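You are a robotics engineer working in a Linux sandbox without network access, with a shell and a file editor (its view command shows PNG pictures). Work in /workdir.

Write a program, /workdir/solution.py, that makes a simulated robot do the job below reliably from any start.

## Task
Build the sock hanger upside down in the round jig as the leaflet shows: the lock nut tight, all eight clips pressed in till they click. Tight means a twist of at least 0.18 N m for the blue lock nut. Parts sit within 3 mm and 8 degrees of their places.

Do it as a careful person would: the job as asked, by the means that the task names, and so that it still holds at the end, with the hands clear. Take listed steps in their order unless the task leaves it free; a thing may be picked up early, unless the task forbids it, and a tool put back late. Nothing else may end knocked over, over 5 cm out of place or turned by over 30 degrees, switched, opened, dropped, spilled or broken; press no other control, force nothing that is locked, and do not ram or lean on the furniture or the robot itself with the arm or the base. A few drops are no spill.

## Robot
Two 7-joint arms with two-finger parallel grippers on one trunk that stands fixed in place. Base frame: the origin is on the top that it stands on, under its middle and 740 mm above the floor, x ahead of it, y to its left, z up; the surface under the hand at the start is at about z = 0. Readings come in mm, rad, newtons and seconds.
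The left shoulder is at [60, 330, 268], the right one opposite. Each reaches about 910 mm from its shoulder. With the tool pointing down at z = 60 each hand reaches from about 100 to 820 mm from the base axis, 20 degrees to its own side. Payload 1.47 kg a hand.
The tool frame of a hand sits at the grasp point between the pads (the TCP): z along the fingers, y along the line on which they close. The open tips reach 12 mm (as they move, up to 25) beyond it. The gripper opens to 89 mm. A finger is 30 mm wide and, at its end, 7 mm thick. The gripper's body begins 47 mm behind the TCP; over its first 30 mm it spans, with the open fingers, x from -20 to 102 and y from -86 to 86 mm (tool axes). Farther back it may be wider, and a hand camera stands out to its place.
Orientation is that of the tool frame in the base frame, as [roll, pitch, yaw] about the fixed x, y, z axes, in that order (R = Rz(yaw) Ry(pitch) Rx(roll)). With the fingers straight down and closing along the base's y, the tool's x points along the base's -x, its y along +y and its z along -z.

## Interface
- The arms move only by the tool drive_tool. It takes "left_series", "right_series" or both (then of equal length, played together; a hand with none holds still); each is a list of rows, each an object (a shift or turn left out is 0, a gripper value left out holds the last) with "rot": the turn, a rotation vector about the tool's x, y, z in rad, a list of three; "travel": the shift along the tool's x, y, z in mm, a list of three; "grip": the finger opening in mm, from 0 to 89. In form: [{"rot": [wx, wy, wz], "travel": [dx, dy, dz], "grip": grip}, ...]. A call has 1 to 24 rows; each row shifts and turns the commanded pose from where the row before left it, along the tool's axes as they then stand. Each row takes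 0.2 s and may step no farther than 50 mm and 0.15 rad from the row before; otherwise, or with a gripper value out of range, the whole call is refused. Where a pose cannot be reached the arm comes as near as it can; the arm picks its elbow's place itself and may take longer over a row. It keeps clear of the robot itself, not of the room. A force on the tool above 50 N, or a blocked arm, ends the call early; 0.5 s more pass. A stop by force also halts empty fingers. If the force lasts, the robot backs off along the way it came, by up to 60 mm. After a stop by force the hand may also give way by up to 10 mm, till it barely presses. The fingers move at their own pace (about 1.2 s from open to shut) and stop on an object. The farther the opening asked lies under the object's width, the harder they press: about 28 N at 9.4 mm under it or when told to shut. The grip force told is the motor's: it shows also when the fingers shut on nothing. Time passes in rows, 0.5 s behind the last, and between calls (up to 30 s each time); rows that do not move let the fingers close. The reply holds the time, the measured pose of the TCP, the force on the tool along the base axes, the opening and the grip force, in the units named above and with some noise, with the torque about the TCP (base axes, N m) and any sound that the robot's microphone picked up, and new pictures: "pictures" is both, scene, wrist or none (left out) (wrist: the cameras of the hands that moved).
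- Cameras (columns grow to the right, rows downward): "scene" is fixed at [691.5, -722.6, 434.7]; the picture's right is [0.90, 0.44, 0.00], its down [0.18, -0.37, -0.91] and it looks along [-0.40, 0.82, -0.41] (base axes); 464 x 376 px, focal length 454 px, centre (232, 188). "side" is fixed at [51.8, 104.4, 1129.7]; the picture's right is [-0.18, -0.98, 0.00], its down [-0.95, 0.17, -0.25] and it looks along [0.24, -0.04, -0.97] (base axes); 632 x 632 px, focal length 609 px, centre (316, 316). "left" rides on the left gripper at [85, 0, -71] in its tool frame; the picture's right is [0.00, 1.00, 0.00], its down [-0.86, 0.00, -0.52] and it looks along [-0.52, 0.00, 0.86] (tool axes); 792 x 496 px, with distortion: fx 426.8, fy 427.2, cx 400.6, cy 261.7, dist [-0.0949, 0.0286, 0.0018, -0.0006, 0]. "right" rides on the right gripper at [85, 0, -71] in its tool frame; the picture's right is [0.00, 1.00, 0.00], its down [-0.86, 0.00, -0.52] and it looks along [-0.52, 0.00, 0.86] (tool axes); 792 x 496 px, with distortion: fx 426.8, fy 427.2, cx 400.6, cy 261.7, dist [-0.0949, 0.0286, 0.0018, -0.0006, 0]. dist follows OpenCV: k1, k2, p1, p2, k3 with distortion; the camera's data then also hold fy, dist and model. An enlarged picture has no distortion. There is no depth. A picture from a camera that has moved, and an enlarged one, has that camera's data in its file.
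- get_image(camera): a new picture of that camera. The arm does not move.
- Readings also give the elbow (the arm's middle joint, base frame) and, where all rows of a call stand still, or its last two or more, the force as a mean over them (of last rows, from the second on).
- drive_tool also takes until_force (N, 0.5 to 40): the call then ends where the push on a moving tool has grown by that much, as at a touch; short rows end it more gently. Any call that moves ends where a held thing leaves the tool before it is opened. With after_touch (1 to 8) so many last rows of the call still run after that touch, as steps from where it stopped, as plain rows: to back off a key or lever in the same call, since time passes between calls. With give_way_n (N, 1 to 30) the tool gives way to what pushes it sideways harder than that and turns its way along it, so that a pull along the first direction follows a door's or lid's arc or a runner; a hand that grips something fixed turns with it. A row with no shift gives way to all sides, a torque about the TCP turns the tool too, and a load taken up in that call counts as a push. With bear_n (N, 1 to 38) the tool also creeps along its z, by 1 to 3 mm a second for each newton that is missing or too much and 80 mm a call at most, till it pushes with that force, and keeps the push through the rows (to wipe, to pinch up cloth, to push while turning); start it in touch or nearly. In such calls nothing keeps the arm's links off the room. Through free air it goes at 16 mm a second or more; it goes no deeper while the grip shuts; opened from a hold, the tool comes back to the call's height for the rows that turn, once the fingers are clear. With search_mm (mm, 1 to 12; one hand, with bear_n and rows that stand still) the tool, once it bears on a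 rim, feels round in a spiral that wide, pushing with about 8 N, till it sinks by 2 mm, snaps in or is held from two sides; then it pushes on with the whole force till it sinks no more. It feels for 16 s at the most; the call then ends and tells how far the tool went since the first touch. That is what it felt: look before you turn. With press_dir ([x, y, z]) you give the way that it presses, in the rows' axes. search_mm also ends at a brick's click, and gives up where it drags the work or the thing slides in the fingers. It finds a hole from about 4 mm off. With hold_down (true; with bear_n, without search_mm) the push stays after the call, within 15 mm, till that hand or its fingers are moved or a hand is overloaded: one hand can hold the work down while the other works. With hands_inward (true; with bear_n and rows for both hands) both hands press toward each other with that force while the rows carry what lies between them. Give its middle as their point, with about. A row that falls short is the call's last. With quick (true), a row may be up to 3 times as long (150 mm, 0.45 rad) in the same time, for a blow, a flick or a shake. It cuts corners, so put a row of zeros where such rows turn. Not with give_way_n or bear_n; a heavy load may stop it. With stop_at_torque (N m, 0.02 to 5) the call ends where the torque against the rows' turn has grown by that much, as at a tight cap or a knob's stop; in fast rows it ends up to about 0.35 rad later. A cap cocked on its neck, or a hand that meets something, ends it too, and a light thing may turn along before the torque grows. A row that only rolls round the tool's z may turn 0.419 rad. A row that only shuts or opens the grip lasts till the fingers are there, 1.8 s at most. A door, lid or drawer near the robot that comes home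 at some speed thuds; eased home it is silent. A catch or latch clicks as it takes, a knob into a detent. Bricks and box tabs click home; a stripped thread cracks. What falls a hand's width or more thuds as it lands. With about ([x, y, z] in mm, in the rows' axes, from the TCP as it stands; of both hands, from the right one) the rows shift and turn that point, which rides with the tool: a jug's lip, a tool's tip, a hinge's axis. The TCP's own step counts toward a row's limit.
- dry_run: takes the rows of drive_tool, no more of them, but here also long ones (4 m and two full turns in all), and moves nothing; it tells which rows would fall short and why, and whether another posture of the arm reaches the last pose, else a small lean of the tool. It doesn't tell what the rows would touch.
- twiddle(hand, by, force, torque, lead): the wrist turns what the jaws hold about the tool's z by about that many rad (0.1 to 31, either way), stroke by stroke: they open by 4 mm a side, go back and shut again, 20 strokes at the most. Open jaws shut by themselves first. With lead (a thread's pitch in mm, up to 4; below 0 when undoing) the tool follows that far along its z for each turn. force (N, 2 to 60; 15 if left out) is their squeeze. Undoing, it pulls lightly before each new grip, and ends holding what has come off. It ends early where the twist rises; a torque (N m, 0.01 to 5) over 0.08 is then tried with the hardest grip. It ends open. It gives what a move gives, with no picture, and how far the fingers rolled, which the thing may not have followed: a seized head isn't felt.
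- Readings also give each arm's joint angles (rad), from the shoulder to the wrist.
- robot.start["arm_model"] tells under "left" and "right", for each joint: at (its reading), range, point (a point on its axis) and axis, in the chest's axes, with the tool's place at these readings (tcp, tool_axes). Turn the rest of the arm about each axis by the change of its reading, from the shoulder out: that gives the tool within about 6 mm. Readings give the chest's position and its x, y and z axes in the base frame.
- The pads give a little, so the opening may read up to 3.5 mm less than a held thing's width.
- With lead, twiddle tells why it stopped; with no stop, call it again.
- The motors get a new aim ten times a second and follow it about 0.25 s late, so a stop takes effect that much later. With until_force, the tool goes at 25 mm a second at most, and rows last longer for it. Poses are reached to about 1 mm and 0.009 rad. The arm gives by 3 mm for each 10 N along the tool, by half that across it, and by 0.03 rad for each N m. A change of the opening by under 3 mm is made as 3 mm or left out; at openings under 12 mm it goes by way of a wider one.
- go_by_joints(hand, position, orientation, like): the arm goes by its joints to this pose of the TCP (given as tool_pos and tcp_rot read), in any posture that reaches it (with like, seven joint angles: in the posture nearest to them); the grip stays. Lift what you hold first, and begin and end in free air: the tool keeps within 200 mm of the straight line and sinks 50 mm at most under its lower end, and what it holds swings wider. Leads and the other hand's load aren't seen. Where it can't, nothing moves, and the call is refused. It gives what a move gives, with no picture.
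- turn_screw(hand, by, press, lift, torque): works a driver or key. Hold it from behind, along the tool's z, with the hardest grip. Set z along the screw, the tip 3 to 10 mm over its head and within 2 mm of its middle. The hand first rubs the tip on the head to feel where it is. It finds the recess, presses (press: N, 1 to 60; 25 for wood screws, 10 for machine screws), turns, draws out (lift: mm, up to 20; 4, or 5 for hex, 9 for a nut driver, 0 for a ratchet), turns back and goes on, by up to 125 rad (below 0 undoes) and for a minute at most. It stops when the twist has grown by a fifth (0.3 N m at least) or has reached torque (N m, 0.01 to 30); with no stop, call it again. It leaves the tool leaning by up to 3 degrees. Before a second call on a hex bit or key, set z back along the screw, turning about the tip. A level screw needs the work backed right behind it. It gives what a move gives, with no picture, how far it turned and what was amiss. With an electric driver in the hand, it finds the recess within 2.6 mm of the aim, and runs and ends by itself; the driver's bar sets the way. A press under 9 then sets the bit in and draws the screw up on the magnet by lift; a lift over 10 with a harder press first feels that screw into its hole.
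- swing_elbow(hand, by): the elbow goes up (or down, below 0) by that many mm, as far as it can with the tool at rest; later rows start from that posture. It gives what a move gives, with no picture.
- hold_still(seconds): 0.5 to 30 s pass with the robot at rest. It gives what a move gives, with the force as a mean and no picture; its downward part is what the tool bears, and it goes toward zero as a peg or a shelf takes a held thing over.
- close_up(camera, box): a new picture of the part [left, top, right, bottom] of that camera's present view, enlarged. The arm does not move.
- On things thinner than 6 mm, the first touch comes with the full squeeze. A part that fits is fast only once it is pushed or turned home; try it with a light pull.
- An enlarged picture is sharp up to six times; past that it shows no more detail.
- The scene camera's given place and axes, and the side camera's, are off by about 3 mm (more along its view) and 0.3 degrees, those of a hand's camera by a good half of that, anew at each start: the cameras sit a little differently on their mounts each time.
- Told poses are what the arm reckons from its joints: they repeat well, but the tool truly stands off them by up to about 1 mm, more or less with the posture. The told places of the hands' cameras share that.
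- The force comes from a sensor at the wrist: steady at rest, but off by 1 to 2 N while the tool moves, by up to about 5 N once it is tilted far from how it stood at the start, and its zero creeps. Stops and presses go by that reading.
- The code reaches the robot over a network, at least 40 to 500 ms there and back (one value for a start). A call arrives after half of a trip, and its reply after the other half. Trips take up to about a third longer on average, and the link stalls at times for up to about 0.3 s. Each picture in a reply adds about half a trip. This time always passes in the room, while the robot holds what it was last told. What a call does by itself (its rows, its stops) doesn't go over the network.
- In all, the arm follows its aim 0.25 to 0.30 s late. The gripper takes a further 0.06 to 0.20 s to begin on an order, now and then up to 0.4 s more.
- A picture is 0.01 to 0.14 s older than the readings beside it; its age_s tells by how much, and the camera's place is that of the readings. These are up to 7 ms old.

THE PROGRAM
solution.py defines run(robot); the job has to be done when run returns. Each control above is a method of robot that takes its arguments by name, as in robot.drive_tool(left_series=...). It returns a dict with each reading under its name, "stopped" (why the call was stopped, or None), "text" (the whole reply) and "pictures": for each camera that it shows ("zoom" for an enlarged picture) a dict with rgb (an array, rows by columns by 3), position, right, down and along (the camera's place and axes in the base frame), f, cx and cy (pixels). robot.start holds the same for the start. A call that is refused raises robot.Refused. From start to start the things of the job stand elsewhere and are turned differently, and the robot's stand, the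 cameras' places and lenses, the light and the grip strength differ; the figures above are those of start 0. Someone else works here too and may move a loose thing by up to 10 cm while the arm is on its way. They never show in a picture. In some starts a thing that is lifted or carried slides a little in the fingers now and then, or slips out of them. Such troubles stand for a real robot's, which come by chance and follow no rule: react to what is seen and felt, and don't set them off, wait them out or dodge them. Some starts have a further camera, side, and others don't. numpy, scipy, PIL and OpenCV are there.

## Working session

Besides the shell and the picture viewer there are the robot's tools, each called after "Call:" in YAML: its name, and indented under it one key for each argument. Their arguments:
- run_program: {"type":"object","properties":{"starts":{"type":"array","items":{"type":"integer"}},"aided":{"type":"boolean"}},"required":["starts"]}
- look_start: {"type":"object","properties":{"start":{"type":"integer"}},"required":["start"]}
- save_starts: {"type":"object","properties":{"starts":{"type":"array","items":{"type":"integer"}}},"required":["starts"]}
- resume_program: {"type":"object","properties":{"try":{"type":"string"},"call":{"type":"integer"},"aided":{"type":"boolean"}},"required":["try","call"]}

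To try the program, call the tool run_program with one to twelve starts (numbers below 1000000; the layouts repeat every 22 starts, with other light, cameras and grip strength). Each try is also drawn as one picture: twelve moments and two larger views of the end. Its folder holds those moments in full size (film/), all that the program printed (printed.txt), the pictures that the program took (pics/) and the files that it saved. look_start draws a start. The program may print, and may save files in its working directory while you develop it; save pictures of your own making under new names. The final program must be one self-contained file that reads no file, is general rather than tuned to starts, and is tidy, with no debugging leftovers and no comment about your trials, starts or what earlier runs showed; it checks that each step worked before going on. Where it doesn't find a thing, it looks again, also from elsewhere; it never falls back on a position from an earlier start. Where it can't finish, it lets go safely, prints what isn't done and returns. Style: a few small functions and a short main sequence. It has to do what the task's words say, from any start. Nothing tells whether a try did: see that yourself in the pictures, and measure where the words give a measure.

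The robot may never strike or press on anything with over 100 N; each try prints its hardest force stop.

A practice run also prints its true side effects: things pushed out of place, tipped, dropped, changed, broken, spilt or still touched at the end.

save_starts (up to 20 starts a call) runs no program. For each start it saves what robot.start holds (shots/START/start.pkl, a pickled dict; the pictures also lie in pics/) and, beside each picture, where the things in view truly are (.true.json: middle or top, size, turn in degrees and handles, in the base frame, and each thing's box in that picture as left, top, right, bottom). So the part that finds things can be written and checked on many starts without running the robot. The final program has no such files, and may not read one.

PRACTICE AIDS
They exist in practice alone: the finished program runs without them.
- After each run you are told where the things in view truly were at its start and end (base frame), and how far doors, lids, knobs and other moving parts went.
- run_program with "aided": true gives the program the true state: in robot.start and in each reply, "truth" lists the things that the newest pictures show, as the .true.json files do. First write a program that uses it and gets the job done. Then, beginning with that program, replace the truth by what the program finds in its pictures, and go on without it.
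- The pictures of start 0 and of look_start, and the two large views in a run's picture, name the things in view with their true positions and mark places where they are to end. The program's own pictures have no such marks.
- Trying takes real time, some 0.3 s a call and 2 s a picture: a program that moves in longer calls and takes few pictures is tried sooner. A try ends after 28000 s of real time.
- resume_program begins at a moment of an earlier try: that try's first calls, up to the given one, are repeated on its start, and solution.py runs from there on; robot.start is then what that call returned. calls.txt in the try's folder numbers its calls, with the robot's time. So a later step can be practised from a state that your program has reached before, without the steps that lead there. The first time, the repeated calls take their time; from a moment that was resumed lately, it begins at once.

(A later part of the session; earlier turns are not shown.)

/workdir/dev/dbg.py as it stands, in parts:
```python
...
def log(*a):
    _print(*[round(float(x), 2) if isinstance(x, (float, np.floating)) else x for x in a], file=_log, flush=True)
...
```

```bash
    gap = np.maximum(boxes[:, 0] - points, points - boxes[:, 1]).max(2).min(initial=12)
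    return np.inf if gap < 0.9 else 4 / gap + 4 * max(twist - 2.2, 0) + 10 * max(lean_of(tool) - 0.6, 0)


def set_downs(kind, grasp, held):
    """(cost, tool pose over the origin) for letting a part go on the table; best where it comes to stand upright."""
    options, corners = [], gripper_corners(grasp.width + 5)
    for axis, angle in product(np.eye(3)[:2], np.radians(range(-64, 65, 4))):
        tool = tool_down((0, 0, 0), 0) @ pose_of(turn=axis * angle)
        part_low, tool_low = apply(tool @ held, kind.shape.vertices)[:, 2].min(), apply(tool, corners)[:, 2].min() - 0.8
        fall, righting = max(part_low - tool_low, 0), 0 if kind.holder else tilt_of(tool @ held)
        if fall < (35 if axis[1] else 0.5):
            options.append((20 * righting + 0.2 * fall + abs(angle), raised(tool, fall - part_low)))
    return sorted(options, key=lambda option: option[0])


def plan(bench, part, seats=()):
    """The easiest grasp that takes a part, with the easiest of the seats that it can then go to: (grasp, seat) or None."""
    hand, cloud, plans = bench.hand, bench.cloud(part), []
    for grasp in sorted(set(part.grasps) - set(bench.shunned), key=lambda grasp: grasp.cost):
        tool = part.pose @ grasp.shut
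        cost = grasp.cost + strain(hand, tool, grasp.opening, cloud)
        if cost == np.inf or any(strain(hand, raised(backed(tool, 50), up), grasp.width + 30, cloud) == np.inf for up in (0, 30)):
            continue
        if len(seats):
            totals = [(cost + strain(hand, hand.jig @ seat @ grasp.sits, grasp.width + 6, cloud), seat) for seat in seats]
        else:
            totals = [(cost / 4 + more, None) for more, _ in set_downs(part.kind, grasp, inv(grasp.sits))[:1]]
        plans += sorted(((total, grasp, seat) for total, seat in totals if total < np.inf), key=lambda plan: plan[0])[:2]
        if len(plans) >= 10 and not part.stray:
            break
    for _, grasp, seat in sorted(plans, key=lambda plan: plan[0])[:16]:
        goals = [part.pose @ grasp.shut] + ([] if seat is None else [hand.jig @ seat @ grasp.sits])
        if all(hand.reaches(goal, bench.clear) for goal in goals):
            return grasp, seat
    return None


# ---------------------------------------------------------------- taking and putting

FIRM, SLID = (3, 0.5, 0.05, 0.002, 0.002, 0.05), (3, 0.5, 3, 0.01, 0.1, 0.05)


def approach(bench, part, seats, choice):
    """Brings the open fingers before a part, and plans again as long as a close look shows it elsewhere."""
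    hand = bench.hand
    for _ in range(3):
        planned = part.pose @ choice[0].shut
        hand.grip(max(choice[0].opening, 45))
        bench.go(backed(planned, 50))
        if not part.stray and not bench.inspect(part, hand.look()):
            bench.vacant.append(part)
            bench.survey([kind for kind in ORDER if kind.side == hand.side and of_kind(bench.loose, kind)])
            raise Trouble(f"the {part.kind.name} was not where it had been")
        change = inv(planned) @ part.pose @ choice[0].shut
        if norm(change[:3, 3]) < 5 and norm(turn_of(change)) < 0.15:
            return choice
        choice = plan(bench, part, seats)
        if choice is None:
            break
    raise Trouble(f"the {part.kind.name} could not be approached")


def take(bench, part, seats, choice):
    """Picks up a part as planned; tells the seat that it can go to."""
    hand, (grasp, seat) = bench.hand, approach(bench, part, seats, choice)
    goal = part.pose @ grasp.shut
    hand.grip(grasp.opening)
    hand.move(backed(goal, 28), step=10)
    arrived = not hand.move(goal, step=4, until_force=4) and norm((hand.pose - goal)[:3, 3]) < 2.5
    bench.loose.remove(part)
    if arrived:
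        hand.grip(0)
    if not arrived or abs(hand.width - grasp.width + 1.2) > 3:
        bench.shunned.append(grasp)
        hand.grip(grasp.opening)
        hand.move(backed(goal, 50), step=10)
        bench.loose += [] if part.stray else [part]
        bench.lost_at = part.middle if part.stray else None
        raise Trouble(f"the fingers did not get the {part.kind.name}")
    bench.fixtures += [(part.kind.holder, part.pose)] if part.kind.holder and not part.stray else []
    hand.load = Load(part.kind, grasp, inv(grasp.sits))
    lift(hand, part)
    return seat


def lift(hand, part):
    """Lifts a part out of what it stands in, or draws it out from under the jig's rim."""
    corners = apply(part.pose, part.kind.shape.vertices) - hand.jig[:3, 3]
    under = JIG_RADIUS + 8 - norm(corners[:, :2], axis=1).min()
    if under < 0 or corners[:, 2].max() > 44:
        hand.move(raised(hand.pose, max(18, part.kind.entry + 9)), step=6)
    else:
        hand.move(raised(hand.pose, 18 if lean_of(hand.pose) < 0.6 else 4), step=6)
        hand.move(shifted(hand.pose, 1.2 * under * unit(bearing(part.middle - hand.jig[:3, 3]))), step=8)


def lay_down(bench):
    """Lays the held part down in the open, on the side of the hand that fits it."""
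    hand, load, cloud = bench.hand, bench.hand.load, bench.cloud()
    spots = lattice(range(200, 601, 40), range(-560, 561, 40), [0]).reshape(-1, 3)
    room = KDTree(cloud[:, :2]).query(spots[:, :2])[0]
    home = hand.jig[:3, 3] + (0, 300 * bench.hands[load.kind.side].sign, 0)
    order = np.argsort(norm(spots - home, axis=1) + norm(spots - hand.shoulder, axis=1).clip(600) - 6 * room.clip(max=load.kind.shape.radius + 60))
    for (_, tool), spot, twist in product(set_downs(load.kind, load.grasp, load.held), spots[order[:5]], (0, 0.8, -0.8, 1.6, -1.6, 2.4, -2.4)):
        middle = apply(tool @ load.held, load.kind.shape.middle) * (1, 1, 0)
        goal = level(spot, bearing(spot - hand.shoulder) + twist) @ shifted(tool, -middle)
        if strain(hand, goal, load.grasp.width + 5, cloud) < 7 and hand.reaches(goal, bench.clear):
            bench.go(raised(goal, 20))
            hand.move(goal, step=3, until_force=3)
            bench.lost_at = spot
            return let_go(hand)
    raise Trouble(f"there is no room to lay the {load.kind.name} down")


def let_go(hand):
    """Opens the fingers and draws them back."""
    grasp, hand.load = hand.load.grasp, None
    hand.grip(grasp.width + 6)
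    if abs(hand.pose[2, 1]) > 0.5:
        hand.move(shifted(hand.pose, -25 * hand.pose[:3, 2] * (1, 1, -0.1)), step=4)
    hand.move(backed(hand.pose, 45), step=10)
    hand.grip(max(45, grasp.opening))


def restage(bench, part):
    """Takes a part that can't go straight to a seat, with either hand, and lays it down better."""
    for side in sorted(bench.hands, key=lambda side: side != part.kind.side):
        bench.use(side)
        choice = plan(bench, part)
        if choice:
            take(bench, part, (), choice)
            return lay_down(bench)
    bench.shunned = []
    bench.loose.remove(part)
    bench.lost_at = part.middle
    raise Trouble(f"the {part.kind.name} lies where it can't be taken")


def fetch(bench, kind, seats):
    """Picks up a part of a kind, strays and awkward ones first; tells which of the seats it can go to."""
    for _ in range(5):
        bench.find(kind)
        hand = bench.use(kind.side)
        parts = sorted(of_kind(bench.loose, kind), key=lambda part: (not part.stray, norm(part.middle - hand.shoulder)))
        for part in parts[:1] if parts[0].stray else parts:
            choice = plan(bench, part, seats) if part.upright or kind.holder else None
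            if choice:
                return take(bench, part, seats, choice)
        restage(bench, parts[0])
    raise Trouble(f"the {kind.name} could not be laid ready")


def measure_load(hand, view):
    """Updates the held part's pose in the tool from a picture, in case it has slid."""
    load, axes = hand.load, level((0, 0, 0), heading_of(hand.pose))
    believed, tips = hand.pose @ load.held, hand.pose @ pose_of((0, 0, 18))
    flips = [level((0, 0, 0), yaw) for yaw in BOTH_WAYS[:1 + (load.kind is HOOKS)]]
    trials = [(believed, FIRM, 0.2), (believed, SLID, 0)]
    trials += [(raised(tips @ pose_of(turn=(0, pitch, 0)) @ inv(tips) @ believed, -sink), SLID, -0.15)
               for pitch, sink in ((0, 6), (0.17, 2), (-0.17, 2))]
    best, most = believed, 0.45
    for (guess, slack, bonus), flip in product(trials, flips):
        if most < 1 + bonus:
            pose, score = fit([view], load.kind.shape, guess @ flip, slack, reach=4, axes=axes)
            best, most = (pose @ flip, score + bonus) if score + bonus > most else (best, most)
    load.held = inv(hand.pose) @ best


def line_up(bench, seat_of, guides):
    """Measures the held part and its seat from just over it, and sets it before the entry; tells the seat."""
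    hand, load, view = bench.hand, bench.hand.load, bench.hand.look()
    measure_load(hand, view)
    jig, _ = bench.measure([view], guides, [(load.kind.shape, hand.pose @ load.held)])
    seat = jig @ seat_of()
    for height in (7, 4.5, 2):
        hand.move(raised(seat, load.kind.entry + height) @ inv(load.held), step=5)
    return seat


def insert(bench, seat_of, guides=()):
    """Carries the held part over and lowers it into its seat; where it lands on an edge, looks again and feels round.

    seat_of gives the seat in the jig's frame; it may depend on the built parts named as guides.
    """
    hand, load = bench.hand, bench.hand.load
    hover = raised(hand.jig @ seat_of(), load.kind.entry + 12)
    bench.go(hover @ inv(load.held))
    for attempt in range(3):
        seat = line_up(bench, seat_of, guides)
        hand.move(raised(seat, -5) @ inv(load.held), step=2.5, until_force=4)
        if attempt and (hand.pose @ load.held - seat)[2, 3] > load.kind.proud:
            hand.bear(8, search_mm=5)
        log("height", (hand.pose @ load.held - seat)[2, 3])
        if (hand.pose @ load.held - seat)[2, 3] < load.kind.proud:
            return
        hand.move(raised(hand.pose, 6), step=3)
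        hand.move(hover @ inv(load.held), step=6)
    raise Trouble(f"the {load.kind.name} does not go in")


def release(bench, seat, fast=False):
    """Lets go of the held part on its seat and checks that it sits there, unless it is known to be fast."""
    hand, part = bench.hand, Part(bench.hand.load.kind, seat)
    let_go(hand)
    bench.built.append(part)
    score, = bench.measure([hand.look()], [part])[1]
    if not fast and not (score > 0.45 and sits(part, seat, 4)):
        part.pose = seat
        score, = bench.measure(bench.views_round(apply(hand.jig, part.middle), 200), [part])[1]
        if not (score > 0.4 and sits(part, seat, 4)):
            bench.lost_at = apply(hand.jig, bench.built.pop().middle)
            raise Trouble(f"the {part.kind.name} does not sit right")
    bench.vacant, bench.shunned = [], []


def sits(part, seat, within):
    turn = wrap(yaw_of(part.pose) - yaw_of(seat), 2 * np.pi / part.kind.shape.folds)
    return norm(part.middle - apply(seat, part.kind.shape.middle)) < within and abs(turn) < np.radians(7)
E
cat > dev/p7_job.py <<'E'


# ---------------------------------------------------------------- the job

HUB_SEAT, NUT_SEAT, NUT_FLANGE, PITCH, TWIST = 62.0, 80.0, 84.0, 1.5, 0.26


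def fit_hook(bench, kind):
    seat = fetch(bench, kind, [level((0, 0, JIG_TOP), yaw) for yaw in BOTH_WAYS])
    insert(bench, lambda: seat)
    release(bench, seat)


def fit_hub(bench, kind):
    """Sets the hub on the hook's square, and slides both to the middle of the slot."""
    hook, = of_kind(bench.built, HOOKS)
    seat = fetch(bench, kind, [level((0, 0, HUB_SEAT), yaw) for yaw in QUARTERS])
    insert(bench, lambda: level((*hook.pose[:2, 3], HUB_SEAT), yaw_of(seat) + wrap(yaw_of(hook.pose), np.pi / 2) / 2), [hook])
    hand = bench.hand
    hand.move(raised(hand.jig @ seat, 0.5) @ inv(hand.load.held), step=1)
    hook.pose[:2, 3] = 0
    release(bench, seat)


def arm_seat(spoke, hub=np.eye(4)):
    """An arm's seat, from its pin on the hub through its fork on the jig."""
    outward = spoke * np.pi / 4
    pin = hub[:3, 3] + PIN_CIRCLE * unit(outward + wrap(yaw_of(hub), np.pi / 2))
    fork = (PIN_CIRCLE + arm_length(spoke_colour(spoke)) - 19) * unit(outward)
    return level((*pin[:2], REST_TOP), bearing(fork - pin))


def spoke_of(pose):
    return round(bearing(pose[:3, 3]) / (np.pi / 4)) % 8


def fit_arm(bench, kind):
    hub, = of_kind(bench.built, HUBS)
    free = {spoke for spoke in range(8) if spoke_colour(spoke) == kind.colour} - {spoke_of(arm.pose) for arm in of_kind(bench.built, kind)}
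    spoke = spoke_of(fetch(bench, kind, [arm_seat(spoke, hub.pose) for spoke in free]))
    insert(bench, lambda: arm_seat(spoke, hub.pose), [hub])
    release(bench, arm_seat(spoke, hub.pose))


def over_nut(hand, tips):
    """The tool pose over the jig's middle, its tips at a height, whose fingers centre the nut along the slot."""
    poses = [hand.jig @ tool_down((0, 0, tips + tip_reach(29)), heading) for heading in (np.pi / 2, -np.pi / 2)]
    return min(poses, key=lambda pose: abs(hand.twist(pose)))


def tighten(hand):
    """Runs the nut down till it takes the twist, then feels its flange; tells whether it is down and tight."""
    for turns in (1, 2, 2, 1.5, 1, 1, 1):
        reply = hand.call("twiddle", hand=hand.side, by=turns * 2 * np.pi, lead=PITCH, torque=TWIST)
        hand.move(over_nut(hand, (hand.pose - hand.jig)[2, 3] - tip_reach(29)), step=3)
        if "rose to the torque" in reply["text"]:
            hand.move(over_nut(hand, NUT_FLANGE - 5), step=1, until_force=3)
            flange = (hand.pose - hand.jig)[2, 3] - tip_reach(hand.width)
            log("flange", flange)
            hand.move(over_nut(hand, flange + 2), step=3)
            return flange < NUT_FLANGE + 1.6
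    return False


def fit_nut(bench, kind):
    hub, = of_kind(bench.built, HUBS)
    seat = fetch(bench, kind, [level((0, 0, NUT_SEAT), yaw) for yaw in TWELFTHS])
    insert(bench, lambda: level((*hub.pose[:2, 3], NUT_SEAT), yaw_of(seat)))
    hand = bench.hand
    load, hand.load = hand.load, None
    if lean_of(hand.pose) > 0.03:
        hand.grip(50)
        hand.move(backed(hand.pose, 25), step=8)
        bench.go(over_nut(hand, NUT_FLANGE + 11))
    if not tighten(hand):
        hand.call("twiddle", hand=hand.side, by=-31, lead=-PITCH)
        hand.grip(50)
        bench.lost_at = hand.jig[:3, 3]
        raise Trouble("the lock nut did not run down")
    hand.load = load
    release(bench, seat, fast=True)


def socket_of(arm):
    return arm.pose @ pose_of((arm_length(arm.kind.colour), 0, 15))


def press(hand):
    """Presses the held clip, ever harder, till it clicks; tells whether it did."""
    for force in (12, 18, 24, 30, 34, 38):
        if "snap" not in hand.heard:
            hand.bear(force, give_way_n=1.5)
    return "snap" in hand.heard


def fit_clip(bench, kind):
    """Fits a clip in a free socket. One that has fallen over is first stood in a socket, to be taken from above."""
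    taken = {spoke_of(clip.pose) for clip in of_kind(bench.built, kind)}
    arms = {spoke_of(arm.pose): arm for arm in bench.built if arm.kind in ARM_KINDS.values() and spoke_of(arm.pose) not in taken}
    bench.find(kind)
    lying = not all(clip.upright for clip in of_kind(bench.loose, kind))
    seat = fetch(bench, kind, [socket_of(arm) @ level((0, 0, 0), yaw) for arm in arms.values() for yaw in (TWELFTHS if lying else BOTH_WAYS)])
    hand, arm = bench.hand, arms[spoke_of(seat)]
    hand.heard = ""
    insert(bench, lambda: level(socket_of(arm)[:3, 3], yaw_of(seat)), [arm])
    seat = level(socket_of(arm)[:3, 3], yaw_of(seat))
    if lying and "snap" not in hand.heard:
        bench.lost_at = apply(hand.jig, seat[:3, 3])
        let_go(hand)
        return fit_clip(bench, kind)
    if not press(hand):
        raise Trouble("the clip did not click")
    release(bench, seat, fast=True)


STEPS = {HOOKS: fit_hook, HUBS: fit_hub, ARM_KINDS["teal"]: fit_arm, ARM_KINDS["orange"]: fit_arm, NUTS: fit_nut, CLIPS: fit_clip}
ORDER = list(STEPS)


def install(bench, kind):
    """Fits one more part of a kind, and recovers from what goes wrong on the way."""
    for _ in range(8):
        try:
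            if bench.hand and bench.hand.load:
                lay_down(bench)
            hand = bench.use(kind.side)
            kinds = [other for other in ORDER if other.side == kind.side]
            if not any(part.kind in kinds for part in bench.loose + bench.built) and bench.lost_at is None:
                bench.survey(kinds)
            return STEPS[kind](bench, kind)
        except (Trouble, bench.refusal) as trouble:
            print(f"Trying again: {trouble}.")
            if isinstance(trouble, Dropped):
                bench.lost_at = bench.hand.pose[:3, 3]
    raise Trouble(f"the {kind.name} could not be fitted")


def finish(bench):
    """Centres the hanger again, proves the nut's twist and looks the work over; tells what is amiss."""
    hand = bench.use("right")
    for _ in range(2):
        hand.grip(48)
        bench.go(over_nut(hand, NUT_FLANGE + 25))
        hand.move(over_nut(hand, NUT_FLANGE + 2), step=4, until_force=4)
        faults = [] if tighten(hand) else ["the lock nut is not tight"]
        hand.move(backed(hand.pose, 45), step=10)
        parts = [part for part in bench.built if part.kind not in (HOOKS, HUBS)]
        scores = bench.measure(bench.views_round(apply(hand.jig, (0, 0, 85)), 280), parts)[1]
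        faults += [f"a {part.kind.name} is out of place" for part, score in zip(parts, scores)
                   if score < 0.4 or not sits(part, place_of(part), 2.6)]
        log("FINAL", [(p.kind.name[0], round(s, 2), *(p.middle - apply(place_of(p), p.kind.shape.middle))[:2].round(1).tolist()) for p, s in zip(parts, scores)])
        if not faults:
            break
    return faults


def place_of(part):
    """Where the leaflet wants an arm, a clip or the nut."""
    spoke = spoke_of(part.pose)
    if part.kind is CLIPS:
        return arm_seat(spoke) @ pose_of((arm_length(spoke_colour(spoke)), 0, 15))
    return level((0, 0, NUT_SEAT)) if part.kind is NUTS else arm_seat(spoke)


def leave(bench):
    """Lets go of what is in hand and takes the hand away."""
    hand = bench.hand
    try:
        if hand.load:
            lay_down(bench)
    except (Trouble, bench.refusal):
        hand.load = None
        hand.grip(89)
    try:
        hand.park()
    except (Trouble, bench.refusal) as trouble:
        print(f"The hand could not be parked: {trouble}.")


def run(robot):
    bench = Bench(robot)
    try:
        for kind in ORDER:
            for _ in range(kind.count):
                install(bench, kind)
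        faults = finish(bench)
    except (Trouble, robot.Refused) as trouble:
        faults = [str(trouble)] + [f"{kind.count - len(of_kind(bench.built, kind))} x {kind.name} not fitted"
                                   for kind in ORDER if len(of_kind(bench.built, kind)) < kind.count]
    leave(bench)
    print("Not done: " + "; ".join(faults) + "." if faults else "The sock hanger is built.")
E
python3 - <<'E'
def sub(f,a,b):
    s=open(f).read(); assert s.count(a)==1,(f,a,s.count(a)); open(f,'w').write(s.replace(a,b))
sub('dev/p6_bench.py','''        self.vacant, self.shunned, self.lost_at = [], [], None''','''        self.vacant, self.shunned, self.lost_at, self.refusal = [], [], None, robot.Refused''')
s=open('dev/p3_vision.py').read()
a=s.index('def likeliest'); b=s.index('def white_balance')
s=s[:a]+'''def likeliest(view, shape, height, mask, pixel, wander):
    """The upright poses at a height, near a pixel, whose silhouettes are most like the mask."""
    middle, trials = shape.middle[2] + height, []
    centre, pixel = view.on_level(pixel, middle), np.round(pixel).astype(int)
    half = int(shape.radius * view.scale(centre) * 1.35) + 5
    patch = cv2.getRectSubPix(mask, (2 * (half + wander) + 1,) * 2, tuple(map(float, pixel)))
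    border = np.ones((2 * int(1.5 * view.scale(centre)) + 3,) * 2)
    spacing = min(7 / norm((shape.vertices - shape.middle)[:, :2], axis=1).max(), 0.4)
    for yaw in np.arange(0, 2 * np.pi / shape.folds - 0.01, spacing):
        pose = level(centre, yaw) @ pose_of(-shape.middle)
        stencil = silhouette(view, shape, pose, pixel - half, (2 * half + 1,) * 2)
        overlap = cv2.matchTemplate(patch, 1.6 * stencil - 0.6 * cv2.dilate(stencil, border), cv2.TM_CCORR)
        _, most, _, at = cv2.minMaxLoc(overlap)
        trials.append((most / max(stencil.sum(), 1), shifted(pose, view.on_level(pixel + at - wander, middle) - centre)))
    least = max(0.3, 0.75 * max(share for share, _ in trials))
    return [pose for share, pose in trials if share > least]


def spot(view, shape, colour, height, where):
    """All things of one shape that stand upright at a height, among the places that pass where: [(pose, score)]."""
    mask, things = view.mask(colour).astype(np.float32), []
    count, labels, stats, centres = cv2.connectedComponentsWithStats(mask.astype(np.uint8))
    for label in range(1, count):
        centre = view.on_level(centres[label], shape.middle[2] + height)
        if stats[label, 4] <= 40 or not where(centre):
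            continue
        blob, area = labels == label, silhouette(view, shape, pose_of(centre - shape.middle), 0, tuple(view.size)).sum()
        while 0.35 * area < blob.sum() < 6 * area:
            pixels = np.argwhere(blob)[:, ::-1]
            wander = int(np.ptp(pixels, axis=0).max() * (0.5 if len(pixels) > 1.3 * area else 0.35)) + 2
            fits = [fit([view], shape, guess, reach=4) for guess in likeliest(view, shape, height, mask, pixels.mean(0), wander)]
            pose, score = max(fits, key=lambda f: f[1], default=(None, 0))
            if score < 0.55:
                break
            things.append((pose, score))
            taken = cv2.dilate(silhouette(view, shape, pose, 0, tuple(view.size)), np.ones((5, 5))) > 0
            if not (blob & taken).any():
                break
            blob &= ~taken
    return things


'''+s[b:]
open('dev/p3_vision.py','w').write(s)
E
cat > dev/dbg.py <<'E'


# ================================================================ development only
import pickle, sys, traceback, time, random
np.set_printoptions(precision=2, suppress=True, linewidth=200)
_log = open("log.txt", "w"); _n = [0, 0]; _drop = {}; _rng = random.Random(1)
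def log(*a):
    print(*[round(float(x), 2) if isinstance(x, (float, np.floating)) else x for x in a], file=_log, flush=True)
def six(p): return "[%.2f %.2f %.2f | %.2f %.2f %.2f]" % (*p[:3, 3], *np.degrees(turn_of(p)))
_names = {id(v): k for k, v in list(globals().items()) if isinstance(v, Shape)}; _names.update({id(v): k for k, v in ARMS.items()})
_call = Hand.call
def call(self, control, **a):
    try: _call(self, control, **a)
    except Trouble: _n[1] += 1; log("  DROP call", _n[1], self.state["time_s"], self.read("tool_pos"), self.state["text"].split("chest axes")[-1][52:].replace("\n", " ")); raise
    r = self.state; _n[1] += 1
    rows = a.get(self.side + "_series", []); extra = {k: v for k, v in a.items() if "series" not in k and k not in ("press_dir", "hand")}
    snd = [l for l in r["text"].split("\n") if not l.startswith(("left", "right", "chest", "time_s", "head")) and l.strip()]
    if r["stopped"] or snd or set(extra) - {"pictures"} or any(x.get("grip")==0 for x in rows):
        log("  .", self.side[0], r["time_s"], control[:5], len(rows), extra, self.read("tool_pos"), "F", self.read("ft_force"), "T", self.read("torque"), "w", self.width, "J3 %.1f" % self.read("joint angles")[2], " ".join(snd).replace("the force on the tool changed by as much as was asked; the commanded pose now lies on the row's line, as far along as the tool got","TOUCH")[:600])
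    return r
Hand.call = call
_look = Hand.look
def look(self):
    v = _look(self); _n[0] += 1; v.name = "v%03d" % _n[0]
    p = dict(v.lens); p.update(error=self.camera_error, gains=self.gains, tool=self.pose, width=self.width, jig=self.jig)
    p["rgb"] = cv2.imencode(".png", p["rgb"][:, :, ::-1])[1]; pickle.dump(p, open(v.name + ".pkl", "wb"))
    log("look", v.name, self.side, self.state["time_s"], self.read("tool_pos"), "hd %.0f" % np.degrees(heading_of(self.pose)), "J", self.read("joint angles").round(1))
    return v
Hand.look = look
_fit = fit
def fit(views, shape, guess, *a, **k):
    p, s = _fit(views, shape, guess, *a, **k); who = sys._getframe(1).f_code.co_name
    if who not in ("spot", "spot_jig", "calibrate", "spot_fallen"):
        cov = a[1] if len(a) > 1 else k.get("covers", ())
        m = match(views[0], shape, p, cov, .8); g = np.full(len(m[0]), 9.); g[m[3]] = abs(misfit(views[0], p, m))
        pickle.dump((_names.get(id(shape)), p, views[0].project(apply(p, m[0])), g, guess), open(views[0].name + ".fit", "ab"))
        log("   fit", who, _names.get(id(shape)), "%.2f n%d" % (s, len(g)), "d", six(inv(guess) @ p))
    return p, s
def traced(cls, name, after):
    f = getattr(cls, name) if cls else globals()[name]
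    def g(*a, **k):
        t = time.process_time(); r = f(*a, **k); traced.t = time.process_time() - t; after(r, *a, **k); return r
    setattr(cls, name, g) if cls else globals().__setitem__(name, g)
def _fallen(r, views, shape, colour, stances, centre, known):
    pickle.dump(([v.name for v in views], _names[id(shape)], centre, [(_names[id(s)], p) for s, p in known], r), open(views[0].name + ".search", "wb"))
    log("SEARCH", views[0].name, len(views), _names[id(shape)], centre, "score", r[1], "" if r[0] is None else "at %s tilt %.0f" % (apply(r[0], shape.middle), np.degrees(tilt_of(r[0]))), "cpu", traced.t)
traced(None, "spot_fallen", _fallen)
traced(None, "spot_leaflet", lambda r, v, j: log("leaflet", None if r is None else six(r), traced.t))
traced(None, "calibrate", lambda r, h, *a: log("calib", h.side, six(h.jig), h.camera_error[:3], h.camera_error[3:] * 1000))
traced(Bench, "survey", lambda r, b, k: log("survey", [(p.kind.name, *p.middle[:2].round().tolist(), round(np.degrees(yaw_of(p.pose)))) for p in b.loose if p.kind in k]))
traced(None, "release", lambda r, b, *a, **k: log("BUILT", b.built[-1].kind.name, six(b.built[-1].pose)))
traced(None, "plan", lambda r, b, p, s=(): log("plan", p.kind.name, p.middle.round(), len(s), r and "lean %.0f -> %s" % (np.degrees(lean_of(p.pose @ r[0].shut)), "table" if r[1] is None else "%.0f" % np.degrees(lean_of(r[1] @ r[0].sits))), "cpu", traced.t))
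traced(None, "line_up", lambda r, b, *a: log("   over", (b.hand.pose @ b.hand.load.held - r)[:3, 3], np.degrees(turn_of(inv(r) @ b.hand.pose @ b.hand.load.held))))
traced(None, "lay_down", lambda r, b: log("LAID", b.lost_at, "lean %.0f" % np.degrees(lean_of(b.hand.pose))))
def _reaches(r, h, g, *a):
    _n[1] += 1
    if not r: log("   reaches", r, g[:3, 3], "twist %.2f lean %.0f wrist %.0f" % (h.twist(g), np.degrees(lean_of(g)), norm(h.wrist(g)[:2])))
traced(Hand, "reaches", _reaches)
_init = Trouble.__init__
def init(self, *a): _init(self, *a); log("TROUBLE", *a)
Trouble.__init__ = init
_travel = Hand.travel
def travel(self, goal, clear):
    if self.load and sys._getframe(2).f_code.co_name == "insert":
        k = self.load.kind.colour if self.load.kind.colour != "pale" else self.load.kind.name; _drop[k] = _drop.get(k, 0) + 1
        if _drop[k] in DROPS.get(k, ()):
            h = self.height_over(clear, goal); self.move(raised(self.pose, max(h - self.pose[2, 3], 0)))
            w = self.way(self.pose, raised(goal, max(h - goal[2, 3], 0)), 20, True); t = _rng.uniform(0.1, 1.25)
            if t > 1: _travel(self, goal, clear)
            else: self.move(w[int(t * (len(w) - 1))], 40, True)
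            log("TEST DROP", k, t); load, self.load = self.load, None
            self.grip(self.width + 8); self.load = load; self.grip(0)
    return _travel(self, goal, clear)
Hand.travel = travel
_run = run
def run(robot):
    t = time.process_time(); _rng.seed(str(robot.start["left_tool_pos"]))
    try: _run(robot)
    except Exception: log(traceback.format_exc()); print("EXC", traceback.format_exc()[-250:])
    log("cpu", time.process_time() - t)
DROPS = {}
E
sed -i 's/^    print(\*\[round/    _print(*[round/; s/^_log = open/_print = print\ndef print(*a): (log if "Trying" in a[0] else _print)(*a)\n_log = open/' dev/dbg.py
sh dev/build.sh dev/dbg.py; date
```

```text
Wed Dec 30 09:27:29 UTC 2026
```

Call:
run_program:
  starts: [0,9]

```text
start 0: the program ran to its end; ended at 1181 s after 705 calls; force stops 0; side effects: none; picture: runs/016_start0/film.png
truly, at the start (base frame, mm): white hanger hook middle [496.0, -138.0, 50.0], turned -67.0 degrees; grey pinned hub middle [468.0, -280.0, 9.0], turned -86.0 degrees; long teal arm middle [215.0, 243.0, 8.0], turned -73.0 degrees; short orange arm middle [116.0, 433.0, 8.0], turned -85.0 degrees; long teal arm middle [281.0, 300.0, 8.0], turned -102.0 degrees; short orange arm middle [253.0, 479.0, 8.0], turned -52.0 degrees; long teal arm middle [342.0, 274.0, 8.0], turned -79.0 degrees; short orange arm middle [333.0, 463.0, 8.0], turned -95.0 degrees; long teal arm middle [412.0, 315.0, 8.0], turned -66.0 degrees; short orange arm middle [477.0, 446.0, 8.0], turned -64.0 degrees; yellow swivel clip middle [133.0, -125.0, 31.0], turned -53.0 degrees; yellow swivel clip middle [161.0, -161.0, 31.0], turned -53.0 degrees; yellow swivel clip middle [188.0, -198.0, 31.0], turned -53.0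 degrees; yellow swivel clip middle [216.0, -235.0, 31.0], turned -53.0 degrees; yellow swivel clip middle [174.0, -95.0, 31.0], turned -53.0 degrees; yellow swivel clip middle [201.0, -132.0, 31.0], turned -53.0 degrees
truly, at the end (base frame, mm): white hanger hook middle [365.0, 49.0, 50.0], turned 89.0 degrees; grey pinned hub middle [366.0, 49.0, 71.0], turned -1.0 degrees; long teal arm middle [290.0, 50.0, 80.0], turned 180.0 degrees; short orange arm middle [325.0, 9.0, 80.0], turned -135.0 degrees; long teal arm middle [365.0, 125.0, 80.0], turned 91.0 degrees; short orange arm middle [406.0, 91.0, 80.0], turned 46.0 degrees; long teal arm middle [365.0, -27.0, 80.0], turned -90.0 degrees; short orange arm middle [325.0, 90.0, 80.0], turned 136.0 degrees; long teal arm middle [442.0, 50.0, 80.0], turned 1.0 degrees; short orange arm middle [407.0, 9.0, 80.0], turned -44.0 degrees; yellow swivel clip middle [494.0, 51.0, 102.0], turned 1.0 degrees; yellow swivel clip middle [366.0, -79.0, 102.0], turned -92.0 degrees; yellow swivel clip middle [238.0, 50.0, 102.0], turned 0.0 degrees; yellow swivel clip middle [364.0, 177.0, 102.0], turned -92.0 degrees; yellow swivel clip middle [432.0, -15.0, 102.0], turned 137.0 degrees; yellow swivel clip middle [300.0, 114.0, 102.0], turned -47.0 degrees
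Not done: a teal arm is out of place; a teal arm is out of place; a teal arm is out of place; a clip is out of place.

start 9: the program ran to its end; ended at 1087 s after 603 calls; force stops 0; side effects: none; picture: runs/016_start9/film.png
truly, at the start (base frame, mm): white hanger hook middle [567.0, -82.0, 50.0], turned -71.0 degrees; grey pinned hub middle [463.0, -218.0, 9.0], turned -118.0 degrees; long teal arm middle [175.0, 352.0, 8.0], turned -88.0 degrees; short orange arm middle [118.0, 497.0, 8.0], turned -127.0 degrees; long teal arm middle [254.0, 364.0, 8.0], turned -89.0 degrees; short orange arm middle [425.0, 433.0, 8.0], turned -87.0 degrees; long teal arm middle [321.0, 331.0, 8.0], turned -85.0 degrees; short orange arm middle [227.0, 510.0, 8.0], turned -114.0 degrees; long teal arm middle [380.0, 375.0, 8.0], turned -99.0 degrees; short orange arm middle [448.0, 545.0, 8.0], turned -81.0 degrees; yellow swivel clip middle [280.0, -52.0, 31.0], turned -116.0 degrees; yellow swivel clip middle [260.0, -93.0, 31.0], turned -116.0 degrees; yellow swivel clip middle [240.0, -134.0, 31.0], turned -116.0 degrees; yellow swivel clip middle [220.0, -176.0, 31.0], turned -116.0 degrees; yellow swivel clip middle [325.0, -73.0, 31.0], turned -116.0 degrees; yellow swivel clip middle [305.0, -115.0, 31.0], turned -116.0 degrees
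truly, at the end (base frame, mm): white hanger hook middle [365.0, 151.0, 50.0], turned 89.0 degrees; grey pinned hub middle [365.0, 151.0, 71.0], turned -94.0 degrees; long teal arm middle [289.0, 151.0, 80.0], turned -178.0 degrees; short orange arm middle [324.0, 192.0, 80.0], turned 138.0 degrees; long teal arm middle [365.0, 226.0, 80.0], turned 91.0 degrees; short orange arm middle [325.0, 110.0, 80.0], turned -132.0 degrees; long teal arm middle [365.0, 76.0, 80.0], turned -89.0 degrees; short orange arm middle [406.0, 191.0, 80.0], turned 46.0 degrees; long teal arm middle [440.0, 141.0, 79.0], turned -9.0 degrees; short orange arm middle [405.0, 110.0, 80.0], turned -44.0 degrees; yellow swivel clip middle [301.0, 85.0, 102.0], turned -134.0 degrees; yellow swivel clip middle [298.0, 215.0, 102.0], turned -43.0 degrees; yellow swivel clip middle [366.0, 24.0, 102.0], turned -90.0 degrees; yellow swivel clip middle [364.0, 279.0, 102.0], turned -90.0 degrees; yellow swivel clip middle [430.0, 87.0, 102.0], turned -48.0 degrees; yellow swivel clip middle [430.0, 216.0, 102.0], turned -135.0 degrees
Not done: a teal arm is out of place; a teal arm is out of place; a teal arm is out of place; a teal arm is out of place; a clip is out of place.
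```

```bash
cd /workdir; cat > dev/ev.sh <<'E'
# ev.sh run : short event list
grep -E "TROUBLE|SEARCH|LAID|TEST|DROP call|reaches|FINAL|flange|leaflet|Trace|Error|^cpu|go_by|search_mm|thud|crack" /workdir/runs/$1/log.txt | grep -v "TROUBLE.*slipped" | sed -e "s/[(']//g; s/), /; /g; s/, / /g" | cut -c1-${2:-330}
E
for s in 0 9; do echo == $s; sh dev/ev.sh 016_start$s 400; grep "^plan" runs/016_start$s/log.txt | grep -v "lean 0 -> 0" | cut -c1-80; grep "^height" runs/016_start$s/log.txt | cut -c7- | tr -d '\n'; echo; done; grep BUILT runs/016_start9/log.txt | cut -c1-70 | head -12
```

```text
== 0
leaflet [586.93 -24.20 -0.02 | 0.00 0.00 6.00] 0.63
TROUBLE the fingers did not get the teal arm
TROUBLE the teal arm was not where it had been
  DROP call 115 190.3 [236.1 342.8  47.8] ] stopped in row 4 left hand): the held thing left the tool; the commanded pose is now the measured one
SEARCH v027 2 teal [236.1 342.8  47.8] score 0.7 at [205.22 331.03   6.56] tilt 157 cpu 1.32
TROUBLE the teal arm lies where it cant be taken
SEARCH v029 2 teal [205.22 331.03   6.56] score 0.86 at [279.6  299.     4.81] tilt 176 cpu 2.82
   reaches False [621.37 319.6  115.87] twist 0.00 lean 64 wrist 783
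   reaches False [615.17 335.05 115.87] twist 0.56 lean 64 wrist 731
  . l 238.4 drive 1 {} [600.3 340.7 116.9] F [ 0.7 -1.5  0.5] T [ 0.18  0.07 -0.09] w 23.7 J3 -0.2 heard: thud
LAID [600. 320.   0.] lean 64
SEARCH v031 4 teal [600. 320.   0.] score 0.91 at [604.96 270.51   7.38] tilt 1 cpu 1.89
TROUBLE the teal arm was not where it had been
flange 84.2
  . r 925.2 drive 6 {bear_n: 8 search_mm: 5} [496.5  48.5 126.3] F [-0.2  0.1  1.8] T [-0.01  0.08  0.03] w 11.8 J3 0.3 the right tool went since the first touch: [3.1 -1.3 -8.8] stopped in row 6 right hand): it sank and bears again or is held from two sides; the commanded pose is now the measured one
flange 84.07
FINAL [t 0.53 -0.0 -0.1; t 0.42 -0.1 0.1; t 0.46 -1.1 -0.6; t 0.32 -0.6 -0.7; o 0.42 0.2 0.4; o 0.45 0.5 0.0; o 0.45 -0.2 0.2; o 0.37 -1.1 -0.1; l 0.67 -0.9 -0.4; c 0.7 -0.2 0.6; c 0.66 -0.6 -0.4; c 0.56 -0.9 -0.9; c 0.55 0.6 -1.2; c 0.63 -0.6 -0.4; c 0.65 0.9 0.4; c 0.66 -1.0 -0.2; c 0.2 0.2 4.6)]
flange 83.8
FINAL [t 0.45 -0.4 0.0; t 0.4 -0.1 0.1; t 0.39 -1.1 -0.6; t 0.32 -0.6 -0.7; o 0.42 0.2 0.4; o 0.42 0.5 0.0; o 0.47 -1.1 -0.5; o 0.42 -1.1 -0.1; l 0.68 -1.1 -0.5; c 0.71 -0.4 0.9; c 0.68 -0.5 -0.2; c 0.6 -1.2 -0.8; c 0.57 1.1 -1.2; c 0.64 -0.5 -0.2; c 0.68 1.0 0.6; c 0.71 -1.2 -0.3; c 0.2 0.2 4.6)]
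cpu 52.44
plan teal arm [214. 242.   7.] 4 lean 11 -> 8 cpu 0.14
plan teal arm [214. 243.   8.] 4 lean 11 -> 8 cpu 0.15
plan teal arm [228. 339.   7.] 4 lean 14 -> 0 cpu 0.13
plan teal arm [205. 331.   7.] 0 None cpu 0.0
plan teal arm [205. 331.   7.] 0 None cpu 0.0
plan teal arm [280. 299.   5.] 0 lean 13 -> table cpu 0.2
plan teal arm [605. 271.   7.] 4 lean 1 -> 0 cpu 5.67
plan teal arm [207. 330.   7.] 3 lean 16 -> 8 cpu 0.15
plan orange arm [114. 433.   8.] 4 lean 24 -> 24 cpu 0.27
plan clip [ 215. -236.   31.] 16 lean 8 -> 8 cpu 0.45
plan clip [ 215. -236.   31.] 16 lean 8 -> 8 cpu 0.47
plan clip [ 187. -200.   31.] 14 lean 8 -> 8 cpu 0.3
plan clip [ 188. -199.   31.] 14 lean 8 -> 8 cpu 0.28
plan clip [ 159. -163.   31.] 12 lean 8 -> 8 cpu 0.24
plan clip [ 160. -163.   31.] 12 lean 8 -> 8 cpu 0.18
 0.27 -0.08 0.56 2.4 -0.18 0.71 0.18 0.24 -0.1 -0.11 9.27 0.57 1.61 0.77 8.51 3.68 0.62 0.85 1.52 0.23
== 9
leaflet [571.30 189.55 0.02 | 0.00 0.00 12.00] 0.72
   reaches False [182.65 367.51  32.1 ] twist 1.26 lean 21 wrist 218
   reaches False [182.65 367.51  32.1 ] twist 1.26 lean 21 wrist 218
   reaches False [182.65 367.51  32.1 ] twist -1.88 lean 21 wrist 218
   reaches False [182.65 367.51  32.1 ] twist -1.88 lean 21 wrist 218
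   reaches False [179.9  363.07  33.41] twist 0.94 lean 28 wrist 218
   reaches False [179.9  363.07  33.41] twist 0.94 lean 28 wrist 218
   reaches False [182.73 359.91  33.46] twist 1.15 lean 25 wrist 225
   reaches False [182.73 359.91  33.46] twist 1.15 lean 25 wrist 225
   reaches False [176.84 366.01  32.22] twist -2.42 lean 33 wrist 217
   reaches False [176.84 366.01  32.22] twist -2.42 lean 33 wrist 217
flange 83.93
  . r 948.5 go_by 0 {position: [329.4 -450.3 280.2] orientation: [-3.138 -0.002 -0.004] like: [np.float64-0.4234082689288568; -0.65 0 2.4 0 1.35 np.float64-0.4194154542621602)]} [ 329.8 -450.2  280. ] F [-0.6  0.8 -1.1] T [-0.15 -0.1   0.01] w 44.7 J3 -0.0 
flange 86.9
FINAL [t 0.34 -2.0 1.9; t 0.54 1.7 2.9; t 0.17 -2.8 0.2; t 0.13 0.4 -1.0; o 0.38 -2.0 -0.4; o 0.24 -0.6 0.8; o 0.34 -1.0 1.4; o 0.23 -2.5 -1.3; l 0.25 -3.5 -0.2; c 0.27 -1.5 0.9; c 0.73 -1.4 3.1; c 0.21 -2.9 0.4; c 0.12 -1.6 0.2; c 0.62 2.2 5.6; c 0.48 0.2 -1.0; c 0.65 0.8 -1.6; c 0.38 -0.6 -3.2)]
flange 84.22
FINAL [t 0.41 -2.0 1.9; t 0.44 1.7 2.9; t 0.32 -2.8 0.2; t 0.11 0.4 -1.0; o 0.44 -2.0 -0.4; o 0.42 -0.6 0.8; o 0.46 0.4 0.4; o 0.46 0.5 0.5; l 0.68 0.7 -0.2; c 0.77 1.3 1.2; c 0.78 -1.2 1.6; c 0.59 1.2 -0.7; c 0.04 -1.6 0.2; c 0.74 0.4 2.4; c 0.61 1.4 0.3; c 0.63 -0.6 -0.7; c 0.51 1.1 0.3)]
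cpu 34.74
plan teal arm [175. 352.   8.] 4 None cpu 0.21
plan teal arm [253. 364.   7.] 4 lean 7 -> 0 cpu 0.15
plan teal arm [175. 352.   8.] 3 lean 21 -> 8 cpu 0.15
plan orange arm [118. 496.   8.] 4 lean 8 -> 8 cpu 0.16
plan orange arm [448. 545.   8.] 1 lean 16 -> 16 cpu 0.56
 -0.57 -0.22 -0.69 3.39 1.63 -0.05 -1.3 -0.15 0.18 -0.41 0.16 8.66 0.89 1.13 1.62 1.23 0.76 0.53 1.23 0.83
BUILT hook [0.34 -0.34 58.00 | -0.00 -0.00 -179.20]
BUILT hub [-0.90 -0.06 62.00 | -0.01 -0.00 -0.02]
BUILT teal arm [20.30 -0.45 71.99 | -0.00 -0.01 0.00]
BUILT teal arm [-2.13 21.10 71.99 | 0.01 -0.01 88.51]
BUILT teal arm [-23.80 -1.60 71.99 | 0.02 0.00 179.10]
BUILT teal arm [-0.68 -21.73 72.00 | -0.00 -0.00 -89.81]
BUILT orange arm [12.50 15.54 72.00 | 0.00 -0.00 42.65]
BUILT orange arm [14.48 -15.13 72.00 | -0.00 -0.01 -43.98]
BUILT orange arm [-18.01 13.43 72.00 | 0.01 -0.00 131.08]
BUILT orange arm [-16.85 -17.16 72.00 | 0.00 0.00 -135.40]
BUILT lock nut [-3.53 -0.18 80.00 | 0.00 0.01 -147.60]
BUILT clip [126.03 0.89 87.01 | -0.00 0.00 -0.77]
```

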